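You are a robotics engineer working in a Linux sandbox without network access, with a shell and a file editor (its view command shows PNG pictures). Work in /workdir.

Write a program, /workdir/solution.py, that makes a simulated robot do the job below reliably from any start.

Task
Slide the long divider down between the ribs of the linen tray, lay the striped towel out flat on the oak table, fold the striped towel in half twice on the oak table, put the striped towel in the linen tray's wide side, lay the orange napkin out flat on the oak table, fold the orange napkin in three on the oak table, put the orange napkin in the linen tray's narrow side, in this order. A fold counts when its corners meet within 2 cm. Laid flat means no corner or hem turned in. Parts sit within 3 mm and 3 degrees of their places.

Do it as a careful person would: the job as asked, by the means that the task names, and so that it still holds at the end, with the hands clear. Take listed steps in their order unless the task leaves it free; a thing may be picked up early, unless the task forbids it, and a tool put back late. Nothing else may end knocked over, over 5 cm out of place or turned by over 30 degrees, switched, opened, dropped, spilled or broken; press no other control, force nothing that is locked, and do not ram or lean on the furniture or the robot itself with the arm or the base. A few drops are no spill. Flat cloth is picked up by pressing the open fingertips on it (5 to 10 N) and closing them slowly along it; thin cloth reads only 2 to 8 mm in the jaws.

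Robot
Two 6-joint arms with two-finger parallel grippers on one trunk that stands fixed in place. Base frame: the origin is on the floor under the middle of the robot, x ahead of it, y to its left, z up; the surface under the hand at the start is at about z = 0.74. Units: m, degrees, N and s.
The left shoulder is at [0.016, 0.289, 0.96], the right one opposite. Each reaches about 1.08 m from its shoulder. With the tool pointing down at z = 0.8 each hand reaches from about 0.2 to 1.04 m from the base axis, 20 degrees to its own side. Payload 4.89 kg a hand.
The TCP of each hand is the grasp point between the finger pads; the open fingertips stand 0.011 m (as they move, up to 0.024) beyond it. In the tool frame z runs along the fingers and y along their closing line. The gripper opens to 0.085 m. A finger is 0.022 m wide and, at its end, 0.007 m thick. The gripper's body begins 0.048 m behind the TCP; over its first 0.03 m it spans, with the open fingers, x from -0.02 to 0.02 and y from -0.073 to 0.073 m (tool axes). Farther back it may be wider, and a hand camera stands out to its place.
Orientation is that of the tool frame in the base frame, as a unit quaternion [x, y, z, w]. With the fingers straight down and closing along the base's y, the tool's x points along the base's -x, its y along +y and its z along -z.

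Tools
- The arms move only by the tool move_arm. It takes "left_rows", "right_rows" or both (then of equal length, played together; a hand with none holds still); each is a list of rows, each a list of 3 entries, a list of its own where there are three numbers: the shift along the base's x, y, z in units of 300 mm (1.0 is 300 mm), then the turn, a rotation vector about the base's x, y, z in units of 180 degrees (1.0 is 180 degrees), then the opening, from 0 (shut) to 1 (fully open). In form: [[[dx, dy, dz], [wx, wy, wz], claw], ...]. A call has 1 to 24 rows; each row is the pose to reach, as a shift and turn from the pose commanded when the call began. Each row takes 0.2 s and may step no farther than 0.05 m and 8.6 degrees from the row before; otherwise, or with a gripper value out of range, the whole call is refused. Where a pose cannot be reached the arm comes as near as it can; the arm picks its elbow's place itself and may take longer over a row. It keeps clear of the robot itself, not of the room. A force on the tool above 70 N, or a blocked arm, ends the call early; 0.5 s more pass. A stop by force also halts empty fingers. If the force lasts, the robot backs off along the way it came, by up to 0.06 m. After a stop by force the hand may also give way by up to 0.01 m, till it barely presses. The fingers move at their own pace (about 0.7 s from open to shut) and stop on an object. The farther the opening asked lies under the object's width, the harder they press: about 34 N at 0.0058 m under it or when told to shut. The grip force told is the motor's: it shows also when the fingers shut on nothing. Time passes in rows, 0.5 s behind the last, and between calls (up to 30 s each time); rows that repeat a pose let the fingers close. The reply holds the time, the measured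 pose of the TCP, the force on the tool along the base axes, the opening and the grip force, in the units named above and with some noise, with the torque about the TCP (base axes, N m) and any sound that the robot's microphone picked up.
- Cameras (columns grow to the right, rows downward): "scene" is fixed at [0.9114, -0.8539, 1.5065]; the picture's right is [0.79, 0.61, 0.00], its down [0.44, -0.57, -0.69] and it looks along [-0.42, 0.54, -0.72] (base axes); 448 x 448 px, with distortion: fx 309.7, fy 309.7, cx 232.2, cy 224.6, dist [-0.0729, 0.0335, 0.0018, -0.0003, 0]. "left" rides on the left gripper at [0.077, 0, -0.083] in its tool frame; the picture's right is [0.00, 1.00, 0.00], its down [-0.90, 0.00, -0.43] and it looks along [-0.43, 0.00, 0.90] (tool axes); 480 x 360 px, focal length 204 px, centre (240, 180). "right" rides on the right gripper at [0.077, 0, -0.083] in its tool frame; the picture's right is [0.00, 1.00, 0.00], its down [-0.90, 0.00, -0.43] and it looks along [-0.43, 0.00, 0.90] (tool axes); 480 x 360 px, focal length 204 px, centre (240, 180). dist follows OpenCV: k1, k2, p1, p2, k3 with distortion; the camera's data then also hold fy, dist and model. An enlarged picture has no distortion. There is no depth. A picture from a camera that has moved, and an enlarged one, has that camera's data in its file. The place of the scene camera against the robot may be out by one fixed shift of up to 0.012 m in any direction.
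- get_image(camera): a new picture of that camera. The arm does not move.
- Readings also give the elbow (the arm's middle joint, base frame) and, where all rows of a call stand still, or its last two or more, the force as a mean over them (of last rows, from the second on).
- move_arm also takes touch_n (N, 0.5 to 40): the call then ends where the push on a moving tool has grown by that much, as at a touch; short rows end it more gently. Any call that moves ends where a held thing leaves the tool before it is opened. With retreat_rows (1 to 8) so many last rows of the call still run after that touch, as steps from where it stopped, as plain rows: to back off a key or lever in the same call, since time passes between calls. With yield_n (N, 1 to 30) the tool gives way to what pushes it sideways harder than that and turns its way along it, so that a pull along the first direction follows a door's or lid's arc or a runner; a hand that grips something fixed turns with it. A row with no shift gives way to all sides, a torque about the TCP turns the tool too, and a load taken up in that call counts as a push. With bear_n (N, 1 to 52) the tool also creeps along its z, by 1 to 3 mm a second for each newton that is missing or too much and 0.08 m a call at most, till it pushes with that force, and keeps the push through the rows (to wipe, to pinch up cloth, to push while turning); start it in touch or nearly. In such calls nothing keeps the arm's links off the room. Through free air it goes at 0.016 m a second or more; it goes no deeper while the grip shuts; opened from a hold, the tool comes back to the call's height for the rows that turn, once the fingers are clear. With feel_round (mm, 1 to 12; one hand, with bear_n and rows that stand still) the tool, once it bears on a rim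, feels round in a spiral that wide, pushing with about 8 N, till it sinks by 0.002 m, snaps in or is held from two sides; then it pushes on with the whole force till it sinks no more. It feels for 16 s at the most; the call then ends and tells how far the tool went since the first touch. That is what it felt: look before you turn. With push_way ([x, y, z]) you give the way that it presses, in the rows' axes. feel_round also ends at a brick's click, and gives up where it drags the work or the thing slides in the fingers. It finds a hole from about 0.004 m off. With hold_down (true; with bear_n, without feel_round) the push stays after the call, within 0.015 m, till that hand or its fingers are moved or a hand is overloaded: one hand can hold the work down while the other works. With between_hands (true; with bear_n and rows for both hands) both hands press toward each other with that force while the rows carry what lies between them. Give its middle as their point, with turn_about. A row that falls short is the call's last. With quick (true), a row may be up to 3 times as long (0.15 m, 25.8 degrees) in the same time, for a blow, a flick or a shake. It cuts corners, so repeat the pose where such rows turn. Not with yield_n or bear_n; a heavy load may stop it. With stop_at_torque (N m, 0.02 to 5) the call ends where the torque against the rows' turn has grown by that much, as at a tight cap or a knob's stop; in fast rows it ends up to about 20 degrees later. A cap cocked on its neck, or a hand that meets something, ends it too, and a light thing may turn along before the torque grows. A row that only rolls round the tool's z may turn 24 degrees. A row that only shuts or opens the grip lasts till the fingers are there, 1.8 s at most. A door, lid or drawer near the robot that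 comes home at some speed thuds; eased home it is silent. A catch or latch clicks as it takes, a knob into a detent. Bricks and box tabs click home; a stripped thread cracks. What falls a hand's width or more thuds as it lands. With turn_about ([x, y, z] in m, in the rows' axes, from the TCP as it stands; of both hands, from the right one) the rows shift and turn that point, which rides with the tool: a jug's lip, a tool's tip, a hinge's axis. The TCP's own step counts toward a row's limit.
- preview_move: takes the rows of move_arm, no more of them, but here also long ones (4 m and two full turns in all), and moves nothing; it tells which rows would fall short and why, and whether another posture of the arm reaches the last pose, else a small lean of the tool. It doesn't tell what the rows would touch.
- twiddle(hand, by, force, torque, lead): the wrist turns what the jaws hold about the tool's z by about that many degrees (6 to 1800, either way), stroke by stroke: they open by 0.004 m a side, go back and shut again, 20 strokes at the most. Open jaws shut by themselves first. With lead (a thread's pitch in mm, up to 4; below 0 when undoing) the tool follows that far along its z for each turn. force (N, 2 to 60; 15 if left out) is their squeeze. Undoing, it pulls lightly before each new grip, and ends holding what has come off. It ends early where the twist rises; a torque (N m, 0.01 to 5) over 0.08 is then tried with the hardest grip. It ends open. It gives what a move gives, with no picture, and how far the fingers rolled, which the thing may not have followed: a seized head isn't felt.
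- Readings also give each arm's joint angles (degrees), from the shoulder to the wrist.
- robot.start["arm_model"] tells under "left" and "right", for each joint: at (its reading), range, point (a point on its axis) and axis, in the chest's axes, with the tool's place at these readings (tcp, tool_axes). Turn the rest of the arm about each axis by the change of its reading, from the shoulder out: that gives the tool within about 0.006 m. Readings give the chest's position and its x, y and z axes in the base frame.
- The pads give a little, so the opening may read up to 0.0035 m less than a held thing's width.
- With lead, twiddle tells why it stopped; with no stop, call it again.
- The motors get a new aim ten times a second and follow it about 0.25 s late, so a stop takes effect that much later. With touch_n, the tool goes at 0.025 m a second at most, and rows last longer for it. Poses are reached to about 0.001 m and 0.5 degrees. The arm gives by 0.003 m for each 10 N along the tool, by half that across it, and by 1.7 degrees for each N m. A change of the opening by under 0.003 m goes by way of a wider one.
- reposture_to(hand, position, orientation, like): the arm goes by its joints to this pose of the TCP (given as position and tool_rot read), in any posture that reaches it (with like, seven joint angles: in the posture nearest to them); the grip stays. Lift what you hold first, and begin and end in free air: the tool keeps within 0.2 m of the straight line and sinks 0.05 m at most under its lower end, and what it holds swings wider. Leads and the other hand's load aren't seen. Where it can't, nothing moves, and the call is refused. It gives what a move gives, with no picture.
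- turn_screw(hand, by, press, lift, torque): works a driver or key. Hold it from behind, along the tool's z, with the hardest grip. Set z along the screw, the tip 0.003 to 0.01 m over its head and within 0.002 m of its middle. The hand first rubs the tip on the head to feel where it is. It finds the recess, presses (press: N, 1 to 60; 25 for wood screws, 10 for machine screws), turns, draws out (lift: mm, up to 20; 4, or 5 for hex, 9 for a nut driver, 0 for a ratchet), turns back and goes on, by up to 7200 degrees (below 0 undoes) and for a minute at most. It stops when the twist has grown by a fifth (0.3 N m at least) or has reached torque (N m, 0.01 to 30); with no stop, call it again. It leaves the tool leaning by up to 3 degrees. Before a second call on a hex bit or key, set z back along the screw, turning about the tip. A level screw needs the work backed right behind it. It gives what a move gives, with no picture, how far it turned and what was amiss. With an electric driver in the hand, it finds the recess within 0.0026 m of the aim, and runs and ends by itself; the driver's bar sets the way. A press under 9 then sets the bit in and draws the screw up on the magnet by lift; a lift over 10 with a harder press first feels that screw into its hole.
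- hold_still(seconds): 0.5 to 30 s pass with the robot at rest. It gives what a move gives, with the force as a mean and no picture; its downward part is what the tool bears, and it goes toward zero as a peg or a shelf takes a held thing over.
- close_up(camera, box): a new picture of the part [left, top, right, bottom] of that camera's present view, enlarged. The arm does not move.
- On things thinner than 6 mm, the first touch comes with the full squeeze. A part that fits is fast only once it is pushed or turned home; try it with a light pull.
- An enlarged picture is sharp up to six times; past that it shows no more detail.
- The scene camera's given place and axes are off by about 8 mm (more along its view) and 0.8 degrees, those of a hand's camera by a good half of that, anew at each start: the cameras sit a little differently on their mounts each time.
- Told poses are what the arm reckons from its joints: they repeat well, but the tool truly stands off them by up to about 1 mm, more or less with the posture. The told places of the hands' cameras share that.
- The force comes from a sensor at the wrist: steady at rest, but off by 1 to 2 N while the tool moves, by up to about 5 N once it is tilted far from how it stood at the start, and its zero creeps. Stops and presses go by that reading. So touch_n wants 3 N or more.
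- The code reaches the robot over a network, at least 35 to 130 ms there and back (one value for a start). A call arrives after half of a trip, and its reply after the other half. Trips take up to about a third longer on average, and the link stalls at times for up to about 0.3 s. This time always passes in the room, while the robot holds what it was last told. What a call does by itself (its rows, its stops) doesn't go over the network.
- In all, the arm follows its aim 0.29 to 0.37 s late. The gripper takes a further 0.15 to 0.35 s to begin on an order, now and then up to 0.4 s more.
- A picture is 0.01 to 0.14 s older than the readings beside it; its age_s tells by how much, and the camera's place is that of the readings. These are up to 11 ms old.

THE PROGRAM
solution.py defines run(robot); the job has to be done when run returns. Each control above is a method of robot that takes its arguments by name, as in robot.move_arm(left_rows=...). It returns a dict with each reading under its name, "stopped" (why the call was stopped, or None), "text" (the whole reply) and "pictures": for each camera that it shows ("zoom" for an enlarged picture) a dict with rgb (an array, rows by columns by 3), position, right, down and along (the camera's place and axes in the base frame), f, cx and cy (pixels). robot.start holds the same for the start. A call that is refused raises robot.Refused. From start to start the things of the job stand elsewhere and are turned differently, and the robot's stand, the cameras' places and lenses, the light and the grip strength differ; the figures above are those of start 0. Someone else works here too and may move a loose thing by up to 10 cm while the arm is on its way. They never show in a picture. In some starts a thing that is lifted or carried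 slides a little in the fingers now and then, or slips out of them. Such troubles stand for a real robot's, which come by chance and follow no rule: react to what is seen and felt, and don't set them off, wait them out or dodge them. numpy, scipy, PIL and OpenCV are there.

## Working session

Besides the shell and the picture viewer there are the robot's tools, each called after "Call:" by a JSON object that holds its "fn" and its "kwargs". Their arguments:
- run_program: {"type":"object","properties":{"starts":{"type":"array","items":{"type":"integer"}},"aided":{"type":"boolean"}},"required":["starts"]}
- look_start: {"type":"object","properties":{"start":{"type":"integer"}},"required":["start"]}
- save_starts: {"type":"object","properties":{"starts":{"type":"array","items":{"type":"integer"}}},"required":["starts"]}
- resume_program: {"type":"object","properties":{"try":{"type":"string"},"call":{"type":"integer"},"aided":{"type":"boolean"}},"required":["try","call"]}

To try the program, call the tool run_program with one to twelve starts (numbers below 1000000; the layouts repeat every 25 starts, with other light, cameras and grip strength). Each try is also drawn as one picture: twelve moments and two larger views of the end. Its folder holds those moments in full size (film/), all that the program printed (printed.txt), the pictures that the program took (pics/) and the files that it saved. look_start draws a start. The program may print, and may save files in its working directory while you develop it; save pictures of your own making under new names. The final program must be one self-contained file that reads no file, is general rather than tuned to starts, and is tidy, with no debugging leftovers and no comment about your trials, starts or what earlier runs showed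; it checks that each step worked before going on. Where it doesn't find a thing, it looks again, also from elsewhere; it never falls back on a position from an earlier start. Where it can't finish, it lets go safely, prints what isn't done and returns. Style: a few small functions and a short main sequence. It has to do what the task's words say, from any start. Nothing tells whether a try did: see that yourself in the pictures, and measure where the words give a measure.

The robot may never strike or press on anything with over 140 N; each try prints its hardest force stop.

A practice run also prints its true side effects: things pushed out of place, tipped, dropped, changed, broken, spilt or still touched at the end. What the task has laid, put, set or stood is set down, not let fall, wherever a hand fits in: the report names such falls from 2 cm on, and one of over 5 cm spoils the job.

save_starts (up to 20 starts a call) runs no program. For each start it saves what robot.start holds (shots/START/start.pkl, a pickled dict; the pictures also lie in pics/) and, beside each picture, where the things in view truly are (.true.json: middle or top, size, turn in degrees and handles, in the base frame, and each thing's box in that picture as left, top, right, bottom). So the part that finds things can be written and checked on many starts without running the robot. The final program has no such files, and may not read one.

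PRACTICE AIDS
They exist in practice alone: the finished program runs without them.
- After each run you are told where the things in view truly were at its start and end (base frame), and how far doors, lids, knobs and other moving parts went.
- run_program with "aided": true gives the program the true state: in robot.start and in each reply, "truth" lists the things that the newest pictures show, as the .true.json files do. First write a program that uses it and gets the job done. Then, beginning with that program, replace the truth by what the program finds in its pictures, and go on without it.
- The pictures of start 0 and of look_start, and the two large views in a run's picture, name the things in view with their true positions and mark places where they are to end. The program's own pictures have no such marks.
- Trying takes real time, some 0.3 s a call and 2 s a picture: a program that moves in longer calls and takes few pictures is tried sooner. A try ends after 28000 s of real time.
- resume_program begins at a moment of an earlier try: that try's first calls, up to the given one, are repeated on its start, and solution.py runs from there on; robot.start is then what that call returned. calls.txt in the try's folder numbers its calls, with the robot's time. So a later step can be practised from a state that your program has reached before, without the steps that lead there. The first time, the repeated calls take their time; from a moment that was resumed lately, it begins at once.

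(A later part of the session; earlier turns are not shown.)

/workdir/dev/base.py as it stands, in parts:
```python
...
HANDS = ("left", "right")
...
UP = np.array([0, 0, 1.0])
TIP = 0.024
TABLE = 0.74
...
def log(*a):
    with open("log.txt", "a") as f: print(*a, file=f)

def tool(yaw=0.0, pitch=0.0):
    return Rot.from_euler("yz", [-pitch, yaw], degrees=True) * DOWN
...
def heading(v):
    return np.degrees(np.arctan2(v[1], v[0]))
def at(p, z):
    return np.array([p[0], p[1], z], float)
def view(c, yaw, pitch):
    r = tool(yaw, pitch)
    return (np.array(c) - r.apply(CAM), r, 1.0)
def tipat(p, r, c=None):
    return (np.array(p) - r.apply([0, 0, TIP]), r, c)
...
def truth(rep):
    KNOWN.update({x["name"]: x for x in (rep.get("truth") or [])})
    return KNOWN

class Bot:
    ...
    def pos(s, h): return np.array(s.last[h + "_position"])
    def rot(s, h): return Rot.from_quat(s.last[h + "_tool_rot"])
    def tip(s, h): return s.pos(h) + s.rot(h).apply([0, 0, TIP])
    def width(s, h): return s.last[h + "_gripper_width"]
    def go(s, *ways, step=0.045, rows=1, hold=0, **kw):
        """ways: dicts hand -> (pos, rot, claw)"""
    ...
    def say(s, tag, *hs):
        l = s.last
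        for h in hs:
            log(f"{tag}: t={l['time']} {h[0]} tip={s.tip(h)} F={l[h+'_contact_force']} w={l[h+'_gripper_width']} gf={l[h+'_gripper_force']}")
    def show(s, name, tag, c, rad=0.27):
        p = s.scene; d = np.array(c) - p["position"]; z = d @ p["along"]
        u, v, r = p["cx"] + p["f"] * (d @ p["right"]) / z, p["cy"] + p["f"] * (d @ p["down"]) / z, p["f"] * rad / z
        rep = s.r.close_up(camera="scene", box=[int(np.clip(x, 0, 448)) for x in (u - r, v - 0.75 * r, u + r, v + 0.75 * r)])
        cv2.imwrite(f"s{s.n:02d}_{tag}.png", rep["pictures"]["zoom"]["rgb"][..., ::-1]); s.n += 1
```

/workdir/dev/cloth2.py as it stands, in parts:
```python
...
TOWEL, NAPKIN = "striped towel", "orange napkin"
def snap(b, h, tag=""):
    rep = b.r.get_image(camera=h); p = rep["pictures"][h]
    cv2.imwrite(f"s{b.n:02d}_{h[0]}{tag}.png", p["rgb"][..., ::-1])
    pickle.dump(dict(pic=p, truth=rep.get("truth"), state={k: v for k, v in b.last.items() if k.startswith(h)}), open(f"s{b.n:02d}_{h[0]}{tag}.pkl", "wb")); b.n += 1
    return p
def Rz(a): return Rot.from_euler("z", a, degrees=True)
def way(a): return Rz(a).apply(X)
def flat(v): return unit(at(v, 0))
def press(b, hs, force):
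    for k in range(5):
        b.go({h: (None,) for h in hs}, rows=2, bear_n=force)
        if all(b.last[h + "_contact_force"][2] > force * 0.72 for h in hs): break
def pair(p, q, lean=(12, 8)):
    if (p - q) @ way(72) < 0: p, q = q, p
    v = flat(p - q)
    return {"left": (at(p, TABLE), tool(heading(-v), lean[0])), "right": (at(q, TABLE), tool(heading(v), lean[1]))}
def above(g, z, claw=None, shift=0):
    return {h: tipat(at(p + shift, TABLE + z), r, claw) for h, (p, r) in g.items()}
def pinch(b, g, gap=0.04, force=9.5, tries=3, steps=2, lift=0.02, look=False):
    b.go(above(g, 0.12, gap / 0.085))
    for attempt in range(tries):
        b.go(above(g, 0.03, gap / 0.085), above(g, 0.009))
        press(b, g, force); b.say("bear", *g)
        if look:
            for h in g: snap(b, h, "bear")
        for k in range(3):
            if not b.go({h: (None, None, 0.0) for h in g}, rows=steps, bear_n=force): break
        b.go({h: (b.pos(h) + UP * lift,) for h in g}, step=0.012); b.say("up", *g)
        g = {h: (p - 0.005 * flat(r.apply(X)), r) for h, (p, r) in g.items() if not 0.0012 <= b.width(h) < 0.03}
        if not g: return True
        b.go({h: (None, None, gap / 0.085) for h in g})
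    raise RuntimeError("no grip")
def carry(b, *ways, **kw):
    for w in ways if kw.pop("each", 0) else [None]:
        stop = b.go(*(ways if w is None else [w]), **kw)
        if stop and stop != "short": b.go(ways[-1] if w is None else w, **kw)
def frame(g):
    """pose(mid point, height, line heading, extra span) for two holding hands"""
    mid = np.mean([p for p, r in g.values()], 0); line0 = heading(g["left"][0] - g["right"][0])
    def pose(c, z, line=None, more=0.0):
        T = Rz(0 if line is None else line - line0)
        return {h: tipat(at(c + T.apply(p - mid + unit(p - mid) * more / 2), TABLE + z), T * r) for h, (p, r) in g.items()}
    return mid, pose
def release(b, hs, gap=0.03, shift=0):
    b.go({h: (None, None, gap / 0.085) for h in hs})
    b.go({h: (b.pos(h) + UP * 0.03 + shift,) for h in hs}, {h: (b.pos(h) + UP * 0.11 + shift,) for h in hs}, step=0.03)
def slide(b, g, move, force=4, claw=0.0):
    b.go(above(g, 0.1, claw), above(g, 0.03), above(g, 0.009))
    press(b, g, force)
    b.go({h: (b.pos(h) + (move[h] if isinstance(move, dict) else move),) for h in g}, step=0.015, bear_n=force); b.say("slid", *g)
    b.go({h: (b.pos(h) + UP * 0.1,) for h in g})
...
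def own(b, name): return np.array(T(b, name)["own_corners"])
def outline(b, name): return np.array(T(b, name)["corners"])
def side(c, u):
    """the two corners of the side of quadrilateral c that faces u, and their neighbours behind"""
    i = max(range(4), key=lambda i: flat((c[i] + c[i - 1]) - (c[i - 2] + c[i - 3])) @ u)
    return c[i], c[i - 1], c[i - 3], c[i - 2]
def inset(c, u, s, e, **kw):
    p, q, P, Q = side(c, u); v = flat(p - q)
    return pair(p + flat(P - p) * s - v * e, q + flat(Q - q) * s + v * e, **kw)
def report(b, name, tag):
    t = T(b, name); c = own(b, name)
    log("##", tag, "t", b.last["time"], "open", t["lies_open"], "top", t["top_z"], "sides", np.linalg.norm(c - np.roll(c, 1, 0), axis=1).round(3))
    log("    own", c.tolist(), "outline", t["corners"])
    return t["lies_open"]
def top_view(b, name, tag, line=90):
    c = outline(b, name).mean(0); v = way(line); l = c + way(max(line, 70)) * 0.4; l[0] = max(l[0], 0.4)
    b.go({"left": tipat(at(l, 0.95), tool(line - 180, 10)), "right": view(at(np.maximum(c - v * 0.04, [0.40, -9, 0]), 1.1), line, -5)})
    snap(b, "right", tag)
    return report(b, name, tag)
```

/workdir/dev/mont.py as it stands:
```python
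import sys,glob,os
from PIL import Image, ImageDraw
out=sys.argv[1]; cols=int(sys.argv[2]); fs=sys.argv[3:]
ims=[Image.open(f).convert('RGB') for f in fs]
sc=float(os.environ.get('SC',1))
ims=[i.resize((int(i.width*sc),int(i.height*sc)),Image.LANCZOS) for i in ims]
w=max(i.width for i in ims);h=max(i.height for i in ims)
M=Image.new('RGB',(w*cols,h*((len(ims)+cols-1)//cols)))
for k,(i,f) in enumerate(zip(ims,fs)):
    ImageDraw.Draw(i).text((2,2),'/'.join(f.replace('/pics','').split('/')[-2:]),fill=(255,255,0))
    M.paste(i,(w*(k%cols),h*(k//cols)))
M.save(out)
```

View /tmp/m.png

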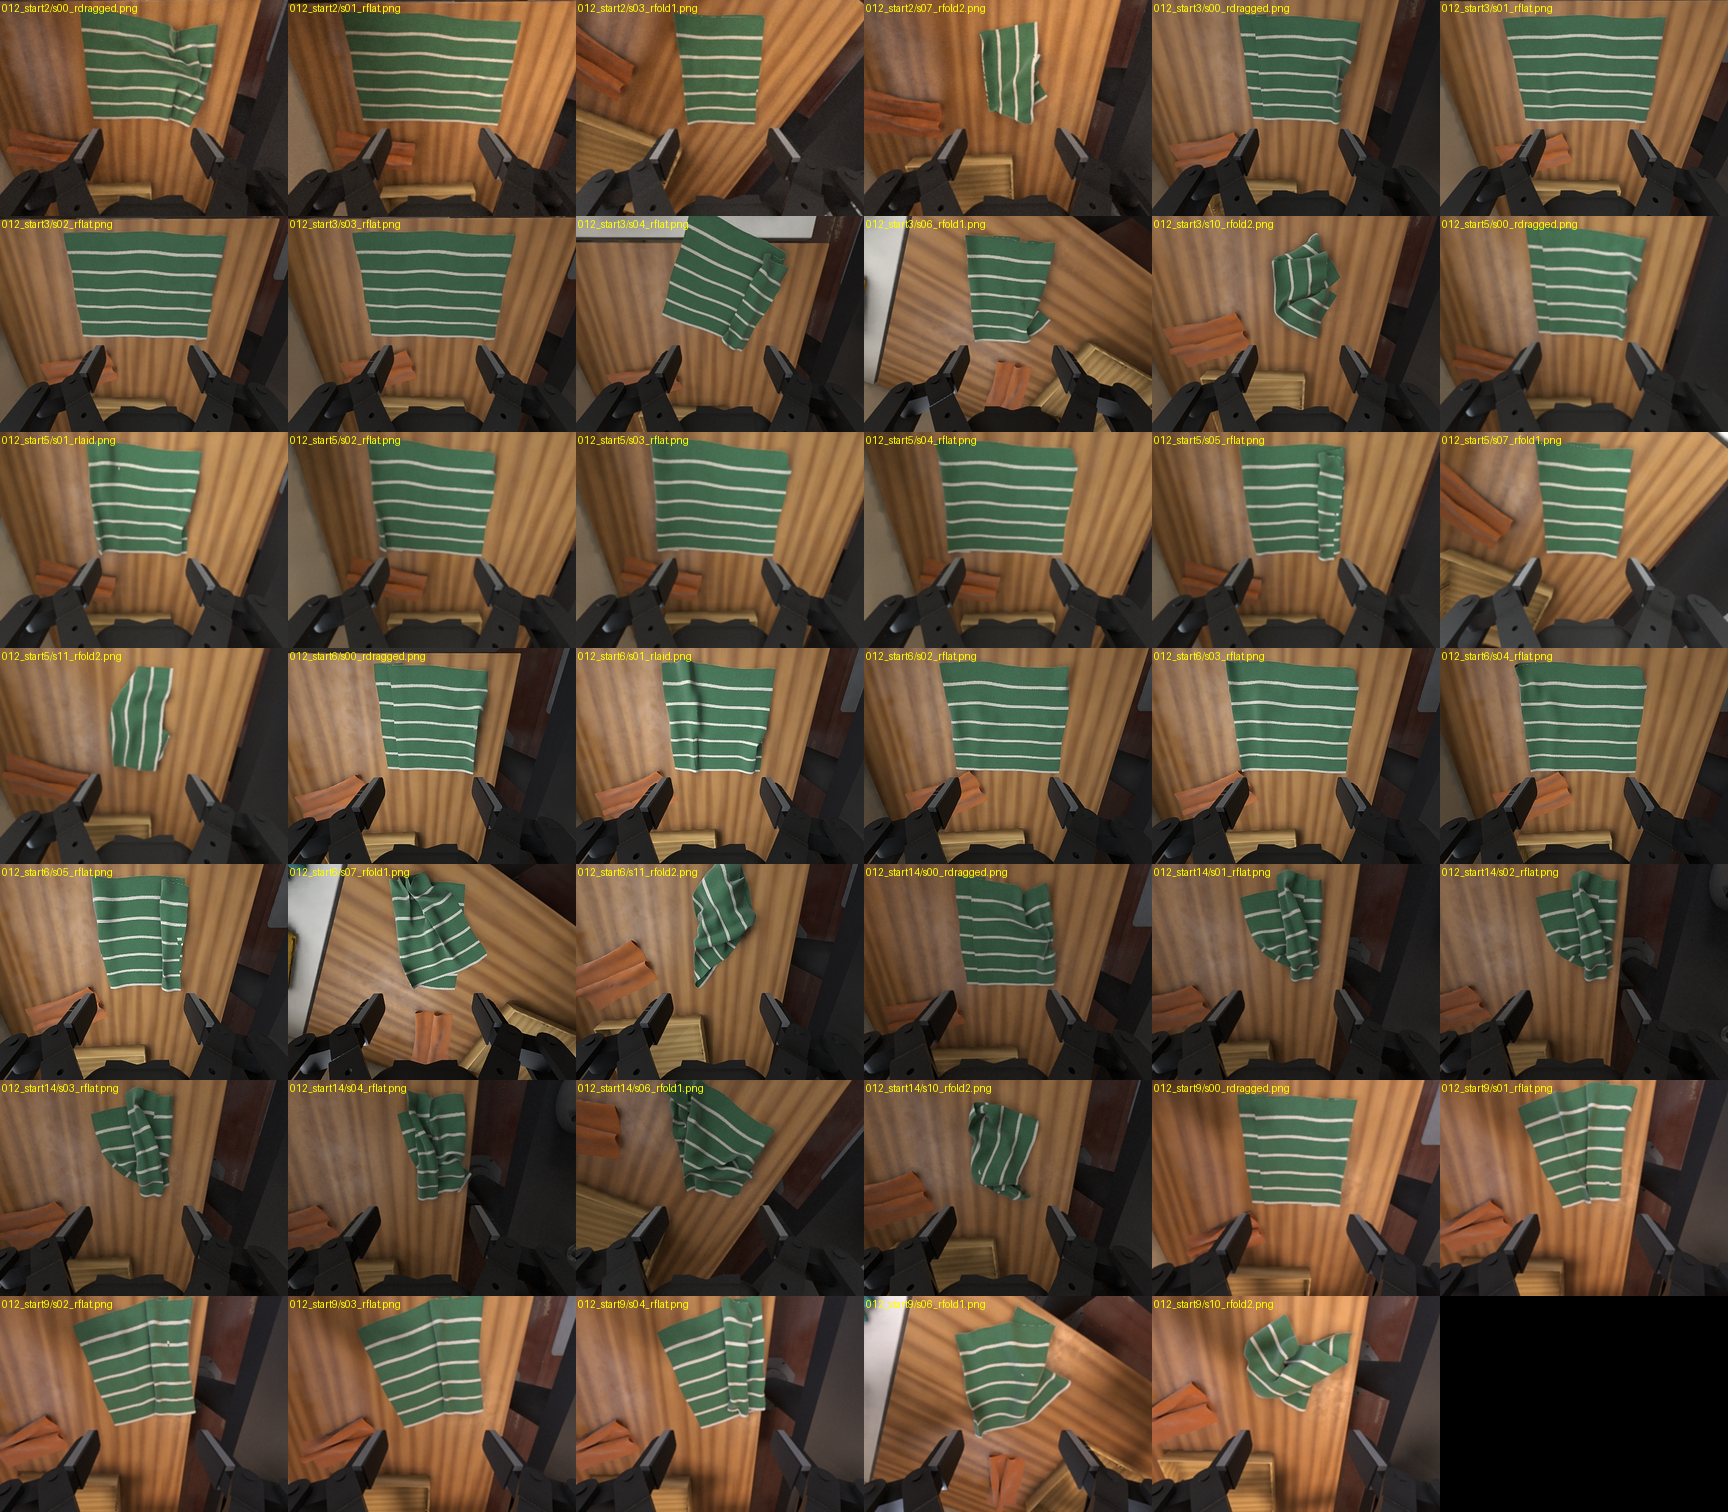

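```bash
cd /workdir && grep -A1 -E "^## (dragged|laid t [56])" runs/012_start{5,6}/log.txt | cut -d: -f2- | cut -c1-330; grep -E "^up" runs/012_start{5,6,9}/log.txt | cut -c5-130 | head -7; for s in 11 23 1 4 12 15; do echo "== $s"; grep -E "^##|ERR|!" runs/012_start$s/log.txt | cut -c1-90 | grep -v "hang\|carry" | head -8; done; SC=0.6 python3 dev/mont.py /tmp/m.png 6 runs/012_start2/s0[24568]*.png runs/012_start2/s09*.png $(for s in 11 23 1 4 12 15; do ls runs/012_start$s/s*_r{dragged,flat}.png 2>/dev/null| sort | head -3; done)
```

```text
## dragged t 26.5 open 0.64 top 0.779 sides [0.204 0.273 0.244 0.284]
runs/012_start5/log.txt-    own [[0.418, -0.16, 0.741], [0.376, -0.43, 0.741], [0.619, -0.457, 0.741], [0.622, -0.173, 0.741]] outline [[0.322, -0.43, 0.741], [0.619, -0.457, 0.741], [0.622, -0.173, 0.741], [0.346, -0.156, 0.744]]
--
## laid t 62.1 open 0.64 top 0.777 sides [0.215 0.283 0.172 0.285]
runs/012_start5/log.txt-    own [[0.41, -0.154, 0.741], [0.442, -0.435, 0.741], [0.614, -0.444, 0.741], [0.625, -0.159, 0.741]] outline [[0.406, -0.436, 0.741], [0.689, -0.449, 0.753], [0.698, -0.164, 0.741], [0.41, -0.154, 0.741]]
--
## dragged t 25.9 open 0.62 top 0.779 sides [0.19  0.258 0.213 0.286]
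runs/012_start6/log.txt-    own [[0.451, -0.128, 0.741], [0.431, -0.385, 0.741], [0.641, -0.418, 0.741], [0.641, -0.132, 0.741]] outline [[0.359, -0.399, 0.741], [0.641, -0.418, 0.741], [0.641, -0.132, 0.741], [0.369, -0.119, 0.755]]
--
## laid t 51.4 open 0.61 top 0.774 sides [0.216 0.285 0.17  0.287]
runs/012_start6/log.txt-    own [[0.415, -0.107, 0.741], [0.442, -0.391, 0.741], [0.612, -0.402, 0.741], [0.631, -0.116, 0.741]] outline [[0.406, -0.393, 0.741], [0.686, -0.403, 0.747], [0.69, -0.118, 0.741], [0.415, -0.107, 0.741]]
/012_start5/log.txt:up: t=16.9 r tip=[ 0.6807 -0.3178  0.7583] F=[0.0, -0.2, -0.3] w=0.0024 gf=6.1
/012_start5/log.txt:up: t=36.7 l tip=[ 0.5906 -0.195   0.757 ] F=[0.9, -0.7, 0.3] w=0.0015 gf=34.3
/012_start5/log.txt:up: t=36.7 r tip=[ 0.5874 -0.4306  0.7552] F=[0.0, 0.1, -0.2] w=0.0 gf=27.9
/012_start5/log.txt:up: t=46.5 r tip=[ 0.5883 -0.4262  0.7612] F=[-0.5, 0.1, -0.8] w=0.0015 gf=33.4
/012_start5/log.txt:up: t=119.4 l tip=[ 0.4906 -0.1712  0.7581] F=[1.0, 0.4, -0.6] w=0.0024 gf=6.9
/012_start5/log.txt:up: t=119.4 r tip=[ 0.5053 -0.415   0.7611] F=[-0.2, -0.1, -0.7] w=0.0024 gf=4.9
/012_start5/log.txt:up: t=153.7 l tip=[ 0.5173 -0.176   0.7459] F=[1.4, -0.6, -0.3] w=0.0027 gf=12.1
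== 11
## dragged t 26.2 open 0.39 top 0.776 sides [0.023 0.259 0.118 0.265]
## flat t 41.7 open 0.53 top 0.77 sides [0.029 0.268 0.21  0.265]
## untucked t 65.5 open 0.4 top 0.779 sides [0.087 0.164 0.024 0.231]
## flat t 79.4 open 0.41 top 0.775 sides [0.088 0.167 0.023 0.231]
## flat t 93.9 open 0.45 top 0.772 sides [0.128 0.146 0.022 0.245]
   ! 115.3 right hand out of reach, approached as far as the arm can: row 13 (row 13: the 
## untucked t 118.5 open 0.38 top 0.771 sides [0.03  0.218 0.076 0.196]
## flat t 131.4 open 0.41 top 0.766 sides [0.033 0.236 0.105 0.222]
== 23
## dragged t 23.8 open 0.39 top 0.774 sides [0.004 0.262 0.11  0.264]
## flat t 36.7 open 0.51 top 0.773 sides [0.008 0.269 0.209 0.258]
## untucked t 63.5 open 0.37 top 0.781 sides [0.105 0.161 0.032 0.241]
## flat t 77.3 open 0.39 top 0.782 sides [0.101 0.174 0.024 0.248]
## flat t 88.0 open 0.43 top 0.777 sides [0.119 0.144 0.034 0.242]
   ! 99.6 stopped in row 1 (right hand): the held thing left the tool; the commanded pose 
## untucked t 129.8 open 0.35 top 0.775 sides [0.02  0.201 0.079 0.216]
## flat t 143.8 open 0.42 top 0.771 sides [0.093 0.238 0.107 0.233]
== 1
## dragged t 23.2 open 0.41 top 0.779 sides [0.01  0.257 0.12  0.265]
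   ! 25.7 right hand out of reach, approached as far as the arm can: row 9 (row 9: the arm
## flat t 37.7 open 0.41 top 0.779 sides [0.01  0.257 0.12  0.265]
   ! 41.4 right hand out of reach, approached as far as the arm can: row 3 (row 3: the arm
   ! 55.1 stopped in row 1 (right hand): the arm was blocked (arm near the robot's body); 
   ! 67.1 right hand out of reach, approached as far as the arm can: row 1 (row 1: the arm
   ! 67.9 right hand out of reach, approached as far as the arm can: row 1 (row 1: the arm
   ! 71.9 stopped in row 2 (right hand): the arm was blocked (arm near the robot's body); 
== 4
## dragged t 25.1 open 0.4 top 0.783 sides [0.017 0.257 0.122 0.267]
## flat t 40.5 open 0.58 top 0.769 sides [0.018 0.258 0.213 0.269]
## untucked t 64.7 open 0.31 top 0.771 sides [0.082 0.2   0.054 0.192]
## flat t 80.2 open 0.39 top 0.769 sides [0.076 0.217 0.05  0.245]
## flat t 94.3 open 0.35 top 0.771 sides [0.069 0.23  0.053 0.191]
## untucked t 119.9 open 0.36 top 0.774 sides [0.065 0.234 0.05  0.175]
   ! 131.2 left hand out of reach, approached as far as the arm can: row 3 (row 3: joint 3
## flat t 134.3 open 0.4 top 0.781 sides [0.058 0.245 0.051 0.239]
== 12
## dragged t 24.5 open 0.36 top 0.788 sides [0.027 0.261 0.12  0.264]
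## flat t 39.1 open 0.51 top 0.776 sides [0.032 0.266 0.207 0.264]
## untucked t 59.0 open 0.34 top 0.774 sides [0.087 0.158 0.017 0.205]
## flat t 73.6 open 0.39 top 0.772 sides [0.118 0.162 0.018 0.264]
## flat t 88.4 open 0.41 top 0.767 sides [0.107 0.162 0.066 0.247]
## untucked t 126.2 open 0.37 top 0.774 sides [0.078 0.243 0.042 0.207]
## flat t 142.4 open 0.42 top 0.774 sides [0.104 0.26  0.037 0.237]
   ! 146.4 right hand out of reach, approached as far as the arm can: row 2 (row 2: the ar
== 15
## dragged t 24.6 open 0.38 top 0.775 sides [0.04  0.261 0.115 0.266]
## flat t 40.6 open 0.56 top 0.764 sides [0.043 0.263 0.215 0.272]
## untucked t 64.4 open 0.33 top 0.773 sides [0.094 0.191 0.053 0.188]
## flat t 78.7 open 0.4 top 0.769 sides [0.086 0.222 0.054 0.232]
## flat t 93.3 open 0.41 top 0.765 sides [0.113 0.242 0.099 0.206]
## untucked t 130.9 open 0.33 top 0.777 sides [0.075 0.15  0.058 0.202]
## flat t 147.0 open 0.32 top 0.782 sides [0.072 0.171 0.036 0.205]
   ! 165.7 left hand out of reach, approached as far as the arm can: row 13 (row 13: the a
```

View /tmp/m.png

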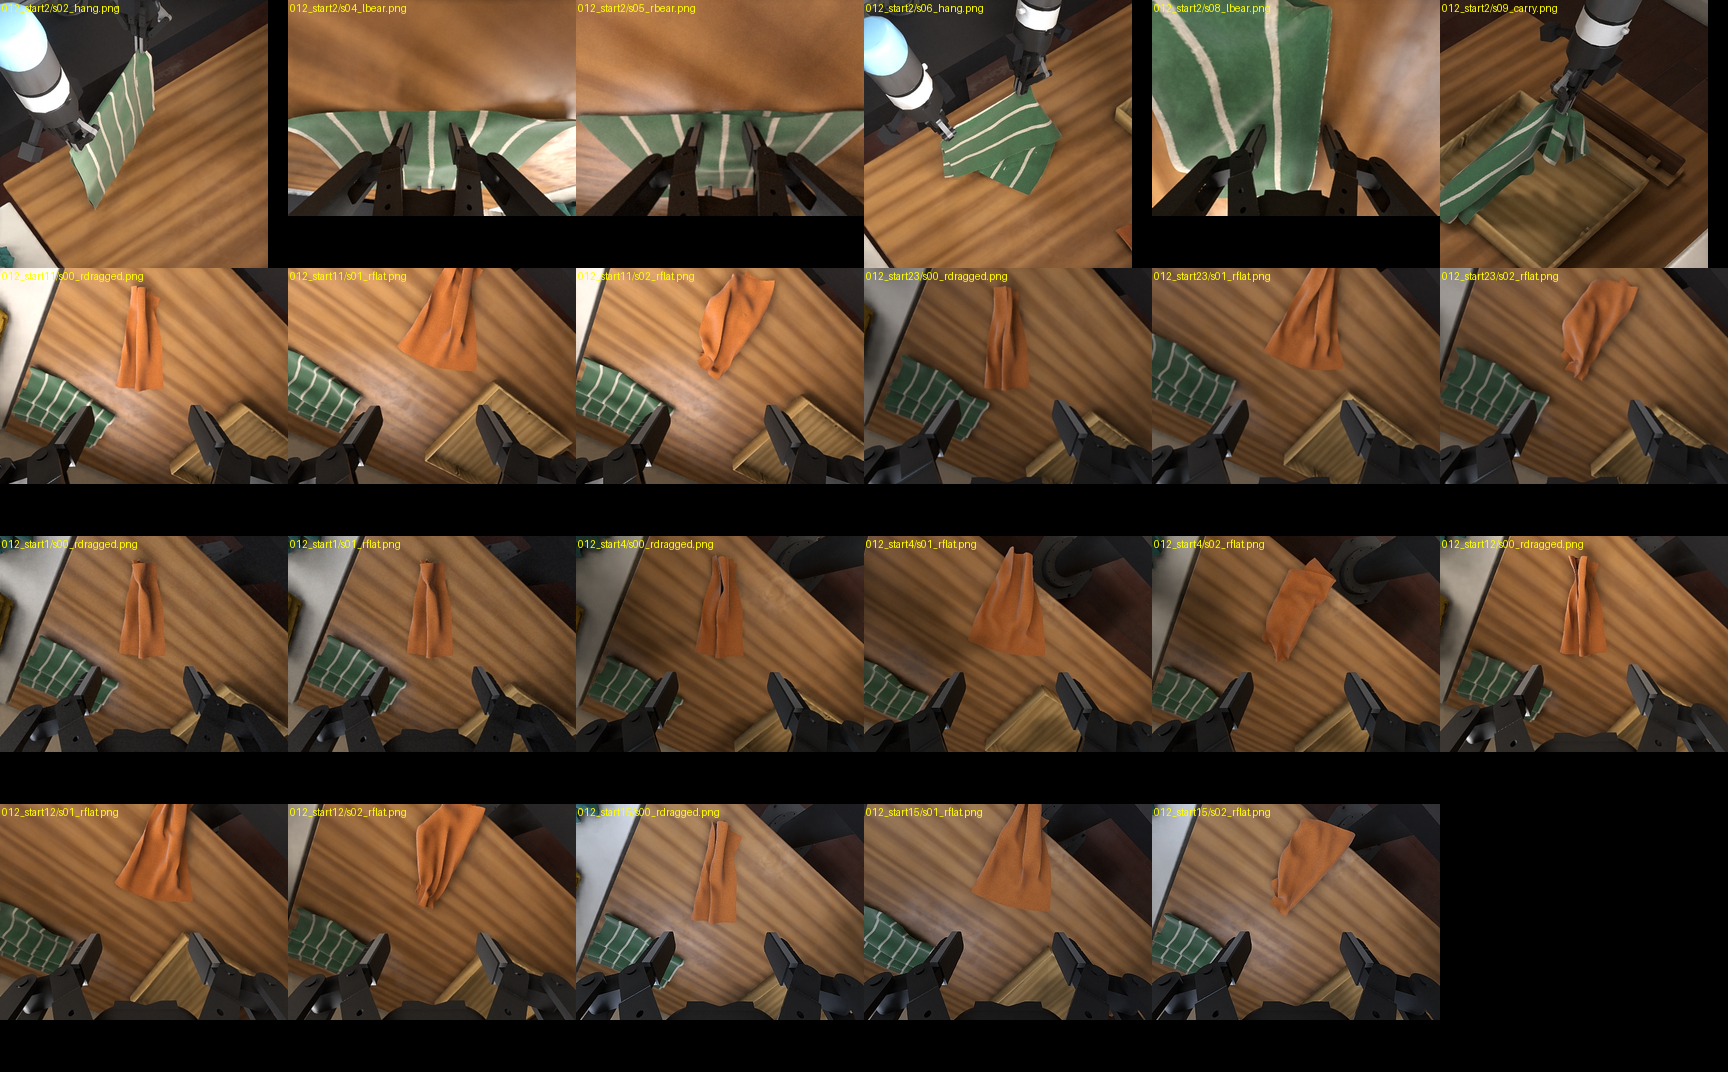

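```bash
cd /workdir && grep -E "^up" runs/012_start2/log.txt | cut -c1-110; sed -n 30,40p runs/012_start2/calls.txt | cut -c1-80; grep -A1 "## fold1" runs/012_start2/log.txt | cut -c1-300
cat > dev/e9.py <<'E'
def run(robot):
    b = Bot(robot); N = TOWEL; truth(robot.start)
    b.go({"left": tipat([0.5, 0.4, 1.0], tool(-62, 10))})
    for k, (gap, force, steps, s) in enumerate([(0.085, 10, 12, 0.5), (0.085, 6, 2, 0.5), (0.06, 10, 12, 0.3), (0.06, 20, 8, 0.7), (0.04, 10, 10, 0.2), (0.04, 25, 6, 0.8)]):
        c0 = own(b, N); v = flat(c0[3] - c0[2]); u = way(heading(v) - 90); p = c0[2] + (c0[3] - c0[2]) * s + u * 0.022
        r = tool(heading(u), 0)
        try: pinch(b, {"right": (p, r)}, gap, force, 1, steps, 0.05)
        except RuntimeError: pass
        log("ML", gap, force, steps, s, b.width("right"), b.last["right_gripper_force"], ((own(b, N) - c0) @ v).round(3)); snap(b, "right", "ml"); b.show(N, "ml", at(p, 0.77), 0.16)
        b.go({"right": tipat(at(p, TABLE + 0.008), r)}, step=0.015); press(b, ["right"], 5)
        b.go({"right": (None, None, gap / 0.085)}, rows=3, bear_n=5); b.go({"right": (b.pos("right") + UP * 0.08,)})
        log("   back", ((own(b, N) - c0) @ v).round(3))
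E
cat dev/base.py dev/cloth2.py dev/e9.py > solution.py
```

```text
up: t=10.9 r tip=[ 0.7713 -0.2252  0.7574] F=[0.3, 0.5, -0.1] w=0.0019 gf=5.3
up: t=48.3 l tip=[ 0.6434 -0.092   0.758 ] F=[1.4, -0.2, 0.0] w=0.0023 gf=20.4
up: t=48.3 r tip=[ 0.6367 -0.3378  0.7582] F=[-0.1, 0.1, -1.2] w=0.0023 gf=19.7
up: t=78.6 l tip=[ 0.5592 -0.0392  0.7603] F=[0.7, 0.1, -0.2] w=0.0023 gf=2.3
up: t=78.6 r tip=[ 0.4071 -0.1204  0.7613] F=[1.0, 0.2, -0.3] w=0.0019 gf=20.1
up: t=108.5 l tip=[ 0.5417 -0.0739  0.7584] F=[0.4, 0.2, 0.7] w=0.003 gf=7.0
30 59.4 s move_arm
31 61.0 s move_arm
32 62.9 s move_arm
33 62.9 s get_image
34 66.8 s move_arm
35 68.2 s move_arm
36 69.3 s move_arm
37 70.3 s move_arm
38 70.4 s get_image
39 70.5 s get_image
40 77.5 s move_arm
## fold1 t 62.9 open 0.52 top 0.757 sides [0.009 0.294 0.005 0.292]
    own [[0.317, 0.005, 0.745], [0.457, -0.254, 0.742], [0.461, -0.257, 0.741], [0.324, 0.001, 0.741]] outline [[0.317, 0.005, 0.745], [0.461, -0.257, 0.741], [0.652, -0.156, 0.757], [0.51, 0.1, 0.756]]
```

Call:
{"fn": "resume_program", "kwargs": {"try": "012_start2", "call": 32, "aided": true}}

```text
start 2: the program ran to its end; ended at 198 s after 95 calls; force stops 3, the hardest at 70 N; side effects: none; picture: runs/013_start2/film.png
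truly, at the start (base frame, m): linen tray middle [0.662, 0.382, 0.762], turned -88.0 degrees; long divider middle [0.684, 0.641, 0.777], turned 2.0 degrees; striped towel middle [0.83, -0.22, 0.745], its own corners [[0.747, -0.079, 0.741], [0.749, -0.364, 0.741], [0.952, -0.356, 0.741], [0.918, -0.072, 0.741]], 48% lying open; oak table top [0.63, 0.22, 0.74], turned -90.0 degrees; linen tray's wide side top [0.66, 0.453, 0.745], turned -88.0 degrees; orange napkin middle [0.849, 0.046, 0.744], its own corners [[0.712, 0.045, 0.741], [0.965, -0.018, 0.741], [0.994, 0.108, 0.741], [0.734, 0.134, 0.741]], 52% lying open; linen tray's narrow side top [0.665, 0.281, 0.745], turned -88.0 degrees; divider stand middle [0.684, 0.641, 0.755], turned 2.0 degrees
truly, at the end (base frame, m): linen tray middle [0.662, 0.382, 0.762], turned -88.0 degrees; long divider middle [0.684, 0.641, 0.777], turned 2.0 degrees; striped towel middle [0.452, -0.119, 0.748], its own corners [[0.313, -0.123, 0.748], [0.392, -0.25, 0.742], [0.404, -0.252, 0.741], [0.343, -0.142, 0.742]], 41% lying open; oak table top [0.63, 0.22, 0.74], turned -90.0 degrees; linen tray's wide side top [0.66, 0.453, 0.745], turned -88.0 degrees; orange napkin middle [0.849, 0.046, 0.744], its own corners [[0.712, 0.045, 0.741], [0.965, -0.018, 0.741], [0.994, 0.108, 0.741], [0.734, 0.134, 0.741]], 52% lying open; linen tray's narrow side top [0.665, 0.281, 0.745], turned -88.0 degrees; divider stand middle [0.684, 0.641, 0.755], turned 2.0 degrees; teal t-shirt middle [0.439, -0.559, 0.773], its own corners (two of the hem, then the upper outer ends) [[0.484, -0.553, 0.743], [0.443, -0.547, 0.741], [0.392, -0.487, 0.741], [0.458, -0.661, 0.741]], the middle of its top edge [0.385, -0.573, 0.747], 21% lying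 open
```

```bash
cd /workdir; d=$(ls -d runs/013*); grep -E "ML|back|!|bear" $d/log.txt | cut -c1-120; SC=0.7 python3 dev/mont.py /tmp/m.png 4 $d/s*.png
```

```text
bear: t=73.1 r tip=[ 0.4118 -0.1175  0.7293] F=[-1.5, -1.0, 7.7] w=0.0855 gf=0.2
ML 0.085 10 12 0.5 0.0042 20.2 [-0.076  0.054  0.023 -0.07 ]
   back [-0.046  0.02  -0.007 -0.055]
bear: t=101.5 r tip=[ 0.4087 -0.1519  0.7312] F=[0.0, 0.3, 0.5] w=0.0847 gf=0.0
ML 0.085 6 2 0.5 0.0061 14.9 [-0.063  0.069  0.075 -0.063]
   back [-0.05   0.05   0.05  -0.055]
bear: t=119.0 r tip=[ 0.4112 -0.1876  0.7383] F=[-1.8, 1.0, 9.3] w=0.0623 gf=2.9
ML 0.06 10 12 0.3 0.0053 12.6 [-0.024  0.007 -0.013 -0.027]
   back [-0.015 -0.027 -0.017 -0.019]
bear: t=136.4 r tip=[ 0.3887 -0.1597  0.7369] F=[-1.8, -3.3, 17.2] w=0.0631 gf=5.8
ML 0.06 20 8 0.7 0.0034 19.7 [-0.044  0.049  0.059 -0.045]
   back [-0.013  0.003  0.016 -0.024]
bear: t=158.0 r tip=[ 0.4182 -0.2127  0.7419] F=[0.5, 0.1, 8.3] w=0.0407 gf=1.1
ML 0.04 10 10 0.2 0.0042 20.0 [-0.006  0.009  0.019  0.005]
   back [0.004 0.    0.016 0.013]
bear: t=177.7 r tip=[ 0.377  -0.1524  0.7393] F=[-6.7, -3.3, 37.5] w=0.0441 gf=6.6
   ! 186.1 stopped in row 5 (right hand): the force on the tool passed its limit at 70 N (the readings are from after th
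   ! 187.4 stopped in row 2 (right hand): the force on the tool passed its limit at 70 N (the readings are from after th
   ! 188.7 stopped in row 4 (right hand): the force on the tool passed its limit at 70 N (the readings are from after th
ML 0.04 25 6 0.8 0.0023 19.2 [-0.012  0.013 -0.006 -0.001]
   back [ 0.012 -0.008 -0.022  0.007]
```

View /tmp/m.png

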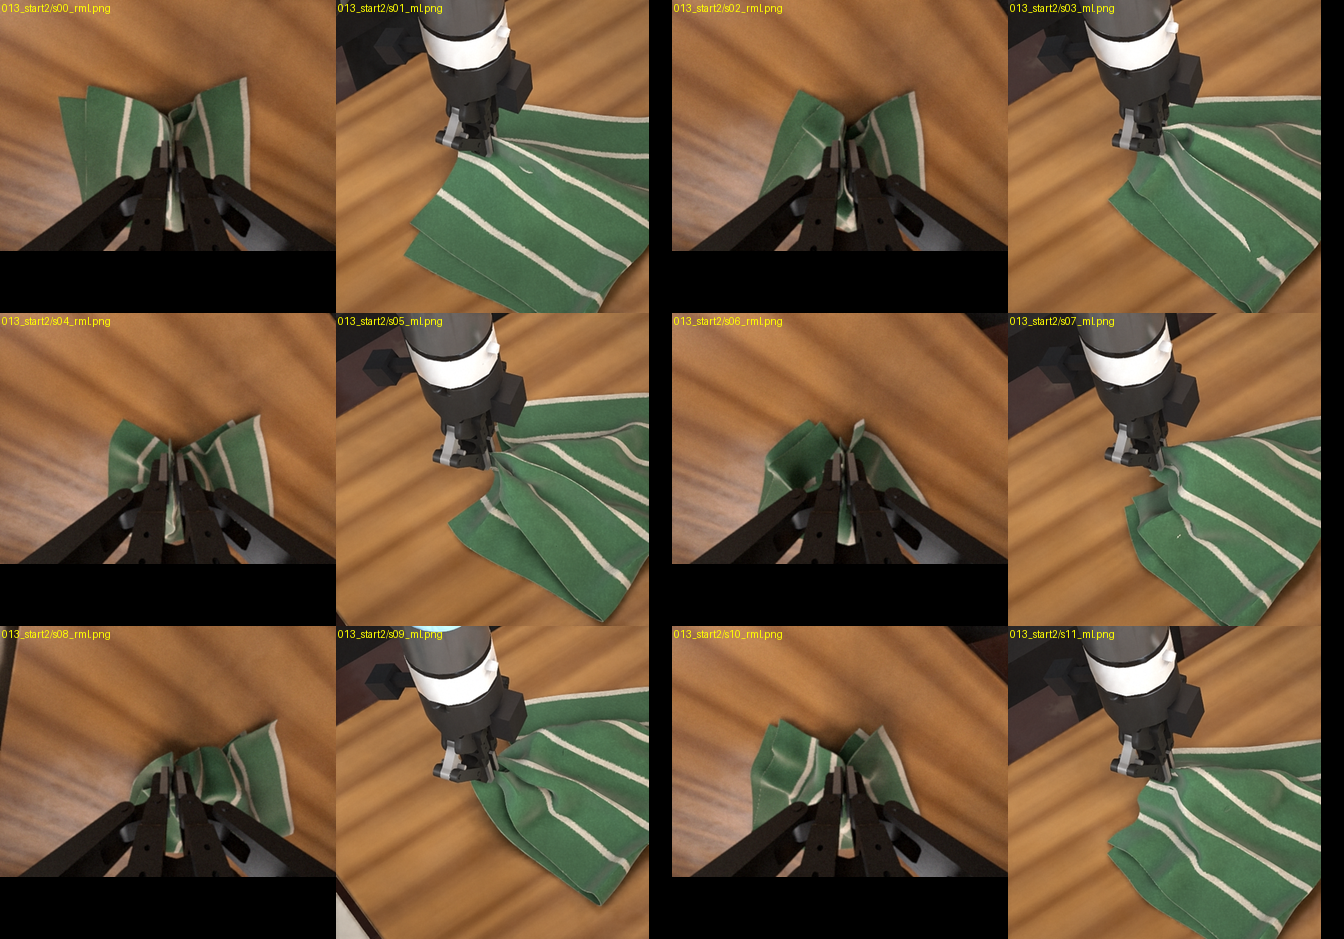

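```bash
cd /workdir && python3 - <<'E'
s=open('dev/cloth2.py').read()
s=s.replace('''def pair(p, q, lean=(12, 8)):
    if (p - q) @ way(72) < 0: p, q = q, p
    v = flat(p - q)
    return {"left": (at(p, TABLE), tool(heading(-v), lean[0])), "right": (at(q, TABLE), tool(heading(v), lean[1]))}
''','''def stretch(h, p, r):
    w = p - r.apply([0, 0, TIP + 0.242]) - [0.06, 0.42 if h == "left" else -0.42, 0.96]
    return np.hypot(np.sqrt(max(w[:2] @ w[:2] - 0.134 ** 2, 0)) - 0.1, w[2])
def reaching(h, p, yaw, lean, shifts=()):
    while lean < 35 and max(stretch(h, p + d, tool(yaw, lean)) for d in (0, *shifts)) > 0.795: lean += 2
    return tool(yaw, lean)
def pair(p, q, lean=(8, 8), shifts=()):
    if (p - q) @ way(72) < 0: p, q = q, p
    v = flat(p - q); p, q = at(p, TABLE), at(q, TABLE)
    return {"left": (p, reaching("left", p, heading(-v), lean[0], shifts)), "right": (q, reaching("right", q, heading(v), lean[1], shifts))}
def low(gap): return 0.009 - 0.0125 * (gap / 0.085) ** 3.5
''')
s=s.replace("look=False):\n    b.go(above(g, 0.12","look=False, first=None):\n    b.go(above(g, 0.12")
s=s.replace("b.go(above(g, 0.03, gap / 0.085), above(g, 0.009))","b.go(above(g, 0.03, gap / 0.085), above(g, low(gap)))")
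s=s.replace('''        for k in range(3):
            if not b.go({h: (None, None, 0.0) for h in g}, rows=steps, bear_n=force): break
        b.go({h: (b.pos(h) + UP * lift,) for h in g}, step=0.012); b.say("up", *g)
''','''        for hs in ([[first], [h for h in g if h != first]] if first and len(g) == 2 else [g]):
            for k in range(3):
                if not b.go({h: (None, None, 0.0) for h in hs}, rows=steps if k == 0 else 1, bear_n=force): break
            b.go({h: (b.pos(h) + UP * lift,) for h in hs}, step=0.012); b.say("up", *hs)
''')
s=s.replace("above(g, 0.03), above(g, 0.009))\n    press","above(g, 0.03), above(g, low(claw * 0.085)))\n    press")
s+='''
def tow(b, h, p, yaw, goal, turn, force=5):
    g = {h: (at(p, TABLE), tool(yaw))}
    b.go(above(g, 0.1, 0.9), above(g, 0.03), above(g, low(0.077) + 0.003)); press(b, g, force)
    p0, r0 = b.pos(h), b.rot(h); d = at(goal - p, 0)
    b.go({h: (p0 + d, Rz(turn) * r0)}, step=0.02, bear_n=force); b.say("towed", h)
    b.go({h: (b.pos(h) + UP * 0.1,)})
def spread(b, N, L, x0, s=0.085, pull=0.12, back=0.02):
    c = outline(b, N)
    if pull:
        slide(b, inset(c, X, 0.014, 0.03, shifts=[X * pull]), X * pull); top_view(b, N, "pulled")
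    l, s1 = L - s - 0.02, s - 0.02; c = outline(b, N); top = at([x0, c[:, 1].mean()], 0)
    g = inset(c, X, s, 0.022); mid, pose = frame(g)
    g = inset(c, X, s, 0.022, shifts=[at(top - mid, l + 0.03)]); pinch(b, g); mid, pose = frame(g)
    carry(b, pose((mid + top) / 2, l * 0.7), pose(top, l + 0.03, 90), step=0.035, hold=3); b.say("hang", *g); report(b, N, "hang")
    e = top + X * (l - s1 + 0.035)
    carry(b, pose(e, s1 + 0.02, 90), step=0.03)
    carry(b, pose(e - X * (s1 + back), 0.012, 90), step=0.02)
    release(b, g); top_view(b, N, "laid")
    c = outline(b, N); p, q, P, Q = side(c, X); pull = L - (p + q - P - Q)[0] / 2 + 0.02
    slide(b, inset(c, X, 0.016, 0.03, shifts=[X * pull]), X * pull)
    return top_view(b, N, "flat")
def halve(b, N, g, half, p, line, **kw):
    pinch(b, g, **kw); mid, pose = frame(g)
    u = way(line - 90)
    carry(b, pose(mid, half * 0.6), pose(mid, half + 0.03), pose(p - u * 0.03, half + 0.02, line), step=0.03, hold=3)
    b.say("hang", *g); report(b, N, "hang"); b.show(N, "hang", at(p, 0.85))
    carry(b, pose(p + u * half * 0.75, half * 0.45, line), pose(p + u * (half + 0.01), 0.008, line), step=0.02)
    release(b, g, shift=u * 0.02)
    return u
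'''
open('dev/cloth2.py','w').write(s)
E
cat > dev/e10.py <<'E'
KEYS = [0.662, 0.657, 0.619, 0.73, 0.704, 0.712, 0.593, 0.633, 0.653, 0.746, 0.663, 0.591]
def variant(k):
    return dict(stag=[0.018, 0.024][k % 2], gap=[0.045, 0.065][k // 2 % 2], seq=k // 4 != 1, steps=[10, 10, 3][k // 4], at=[0.03, 0.07, 0.13][k % 3], bull=k % 2)
def towel(b, V, tab, tray):
    N = TOWEL; c = outline(b, N); p, q, _, _ = side(c, X); a = heading(p - q) % 180 - 90
    x0 = max(tab[0] - 0.37, 0.335)
    tow(b, "right", c.mean(0) - X * 0.01, a, at([x0 + 0.13, tab[1] - 0.43], 0), -a)
    top_view(b, N, "towed")
    if spread(b, N, 0.44, x0) < 0.96: spread(b, N, 0.44, x0, pull=0)
    c = own(b, N); p, q = (c[0] + c[3]) / 2, (c[1] + c[2]) / 2; v = flat(p - q); l1 = 122
    u0 = way(heading(v) - 90); off = -u0 * V["stag"] / 2
    work = np.array([max(0.48, tab[0] - 0.19), tab[1] - 0.33, 0])
    u = halve(b, N, pair(p - v * 0.02 + off, q + v * 0.02 + off, shifts=[UP * 0.23]), 0.2, work - way(l1 - 90) * 0.11, l1)
    top_view(b, N, "fold1", l1); c = own(b, N); log("ERR1", np.array([((c[i] - c[j]) @ u, (c[i] - c[j]) @ way(l1)) for i, j in ((3, 0), (2, 1))]).ravel().round(3))
    p, q, _, _ = side(outline(b, N), u); free = (c[2] + c[3]) / 2
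    g = pair(free + u * 0.012, (p + q) / 2 - u * 0.012, (10, 6))
    u = halve(b, N, g, 0.147 - V["gap"] / 2, work - X * 0.06, 90, look=True, gap=V["gap"], steps=V["steps"], first="left" if V["seq"] else None)
    top_view(b, N, "fold2"); c = own(b, N); log("ERR2", (c - c.mean(0))[:, :2].round(3).tolist())
def stow(b, V, tab, tray):
    N = TOWEL; u = X
    p, q, _, _ = side(outline(b, N), u); r = tool(heading(p - q) % 180 - 180); u = flat(r.apply(Y))
    b.go({"right": tipat([0.45, -0.6, 1.0], tool(90))})
    g = {"left": ((p + q) / 2 - u * 0.018, r)}
    b.go(above(g, 0.12, 0.6), above(g, 0.03), above(g, 0.01)); press(b, g, 6); snap(b, "left", "bear")
    b.go({"left": (b.pos("left") - u * 0.02 * V["bull"], None, 0.0)}, rows=6, hold=3, bear_n=6)
    goal = tray + Y * 0.071
    carry(b, {"left": tipat(at(b.tip("left") - u * 0.06, 0.86), r)}, {"left": tipat(at(b.tip("left") - u * 0.06, 0.97), r)}, {"left": tipat(at(goal - Y * 0.07, 0.97), tool(0))}, step=0.03, hold=3); b.show(N, "carry", at(goal, 0.85)); report(b, N, "carry"); b.say("carry", "left")
    carry(b, {"left": tipat(at(goal - Y * 0.07, 0.89), tool(0))}, {"left": tipat(at(goal + Y * 0.03, 0.81), tool(0))}, {"left": tipat(at(goal + Y * 0.045, 0.758), tool(0))}, step=0.02)
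    release(b, ["left"]); b.go({"left": view(at(goal, 1.08), 0, -5)}); snap(b, "left", "tray"); report(b, N, "tray")
    c = own(b, N); log("ERR3", (c - c.mean(0))[:, :2].round(3).tolist())
def napkin(b, V, tab, tray):
    N = NAPKIN; L = 0.265
    c = own(b, N); a = heading(c[2] - c[3]); x0 = max(tab[0] - 0.34, 0.36)
    tow(b, "right", outline(b, N).mean(0) - way(a) * 0.03, a + 90, at([x0 + 0.1, tab[1] - 0.24], 0), -a - 90)
    top_view(b, N, "towed")
    if spread(b, N, L, x0, s=0.075, pull=0.1) < 0.96: spread(b, N, L, x0, s=0.075, pull=0)
    p, q, P, Q = side(own(b, N), X); v = flat(p - q); u = flat(p + q - P - Q)
    g = pair(P + (p - P) / 3 - v * 0.02, Q + (q - Q) / 3 + v * 0.02); pinch(b, g); mid, pose = frame(g); R = L / 3
    carry(b, pose(mid + u * R * 0.4, 0.05), pose(mid + u * R, R - 0.02), pose(mid + u * (R * 1.5), 0.045), pose(mid + u * (2 * R - 0.02), 0.01), step=0.015)
    release(b, g, shift=u * 0.02); top_view(b, N, "z")
    p, q, P, Q = side(outline(b, N), Y); d = flat(P + Q - p - q); s = V["at"]; r = tool(heading(d))
    b.go({"right": tipat([0.45, -0.65, 1.0], tool(60))})
    pinch(b, {"left": ((P + Q) / 2 - d * s, r)}, 0.085, steps=8, look=True, force=6)
    goal = tray - Y * 0.101; H = L - s; e = goal + X * (L / 2 - s)
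    carry(b, {"left": tipat(at(b.tip("left") - d * H * 0.5, 0.8 + H), r)}, {"left": tipat(at(e - X * (H + 0.015 if s < 0.1 else 0), 0.8 + H), tool(0))}, step=0.03, hold=3); b.show(N, "carry", at(goal, 0.87)); report(b, N, "carry")
    carry(b, {"left": tipat(at(b.tip("left"), 0.75 + H), tool(0))}, {"left": tipat(at(e, 0.755), tool(0))}, step=0.02)
    press(b, ["left"], 3); b.go({"left": (None, None, 0.9)}, rows=3, bear_n=3); b.go({"left": (b.pos("left") + UP * 0.1,)})
    b.go({"left": view(at(goal, 1.08), 0, -5)}); snap(b, "left", "tray"); report(b, N, "tray")
def run(robot):
    b = Bot(robot); t = truth(robot.start)
    V = variant(KEYS.index(t["linen tray"]["centre"][0])); log(V)
    for job in (towel, stow, napkin):
        try: job(b, V, np.array(t["oak table"]["top"]), np.array(t["linen tray"]["centre"]))
        except Exception as e:
            import traceback; log(traceback.format_exc()); log("## EXC", repr(e)); release(b, HANDS, 0.06)
E
cat dev/base.py dev/cloth2.py dev/e10.py > solution.py && python3 -c "import solution"
cat > dev/sum.py <<'E'
import sys,glob,re
for d in sorted(glob.glob(f'runs/{sys.argv[1]}_*'),key=lambda d:int(d.split('start')[1])):
    out=[]
    for l in open(d+'/log.txt'):
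        if l.startswith('{'): out.append(re.sub(r"['{} ]","",l.strip()))
        elif l.startswith('## EXC'): out.append(l.strip())
        elif l.startswith('##'):
            w=l.split()
            if w[1] not in('hang','carry'): out.append(f'{w[1]}:{w[5]}')
        elif l.startswith('ERR'): out.append(l[:4]+str([int(round(float(x)*1000)) for x in re.findall(r'-?\d*\.\d*',l)]).replace(' ',''))
        elif l.startswith('up') or l.startswith('carry'): out.append(l.split()[2]+'%.1f/%d'%(float(re.search(r'w=(\S+)',l)[1])*1000,float(re.search(r'gf=(\S+)',l)[1])))
        elif l.startswith('   !'): out.append('!'+('reach' if 'out of reach' in l else 'left' if 'held thing' in l else 'force' if 'force' in l else l[5:60]))
    print(d.split('_')[1][5:],' '.join(out))
E
```

```text
(no output)
```

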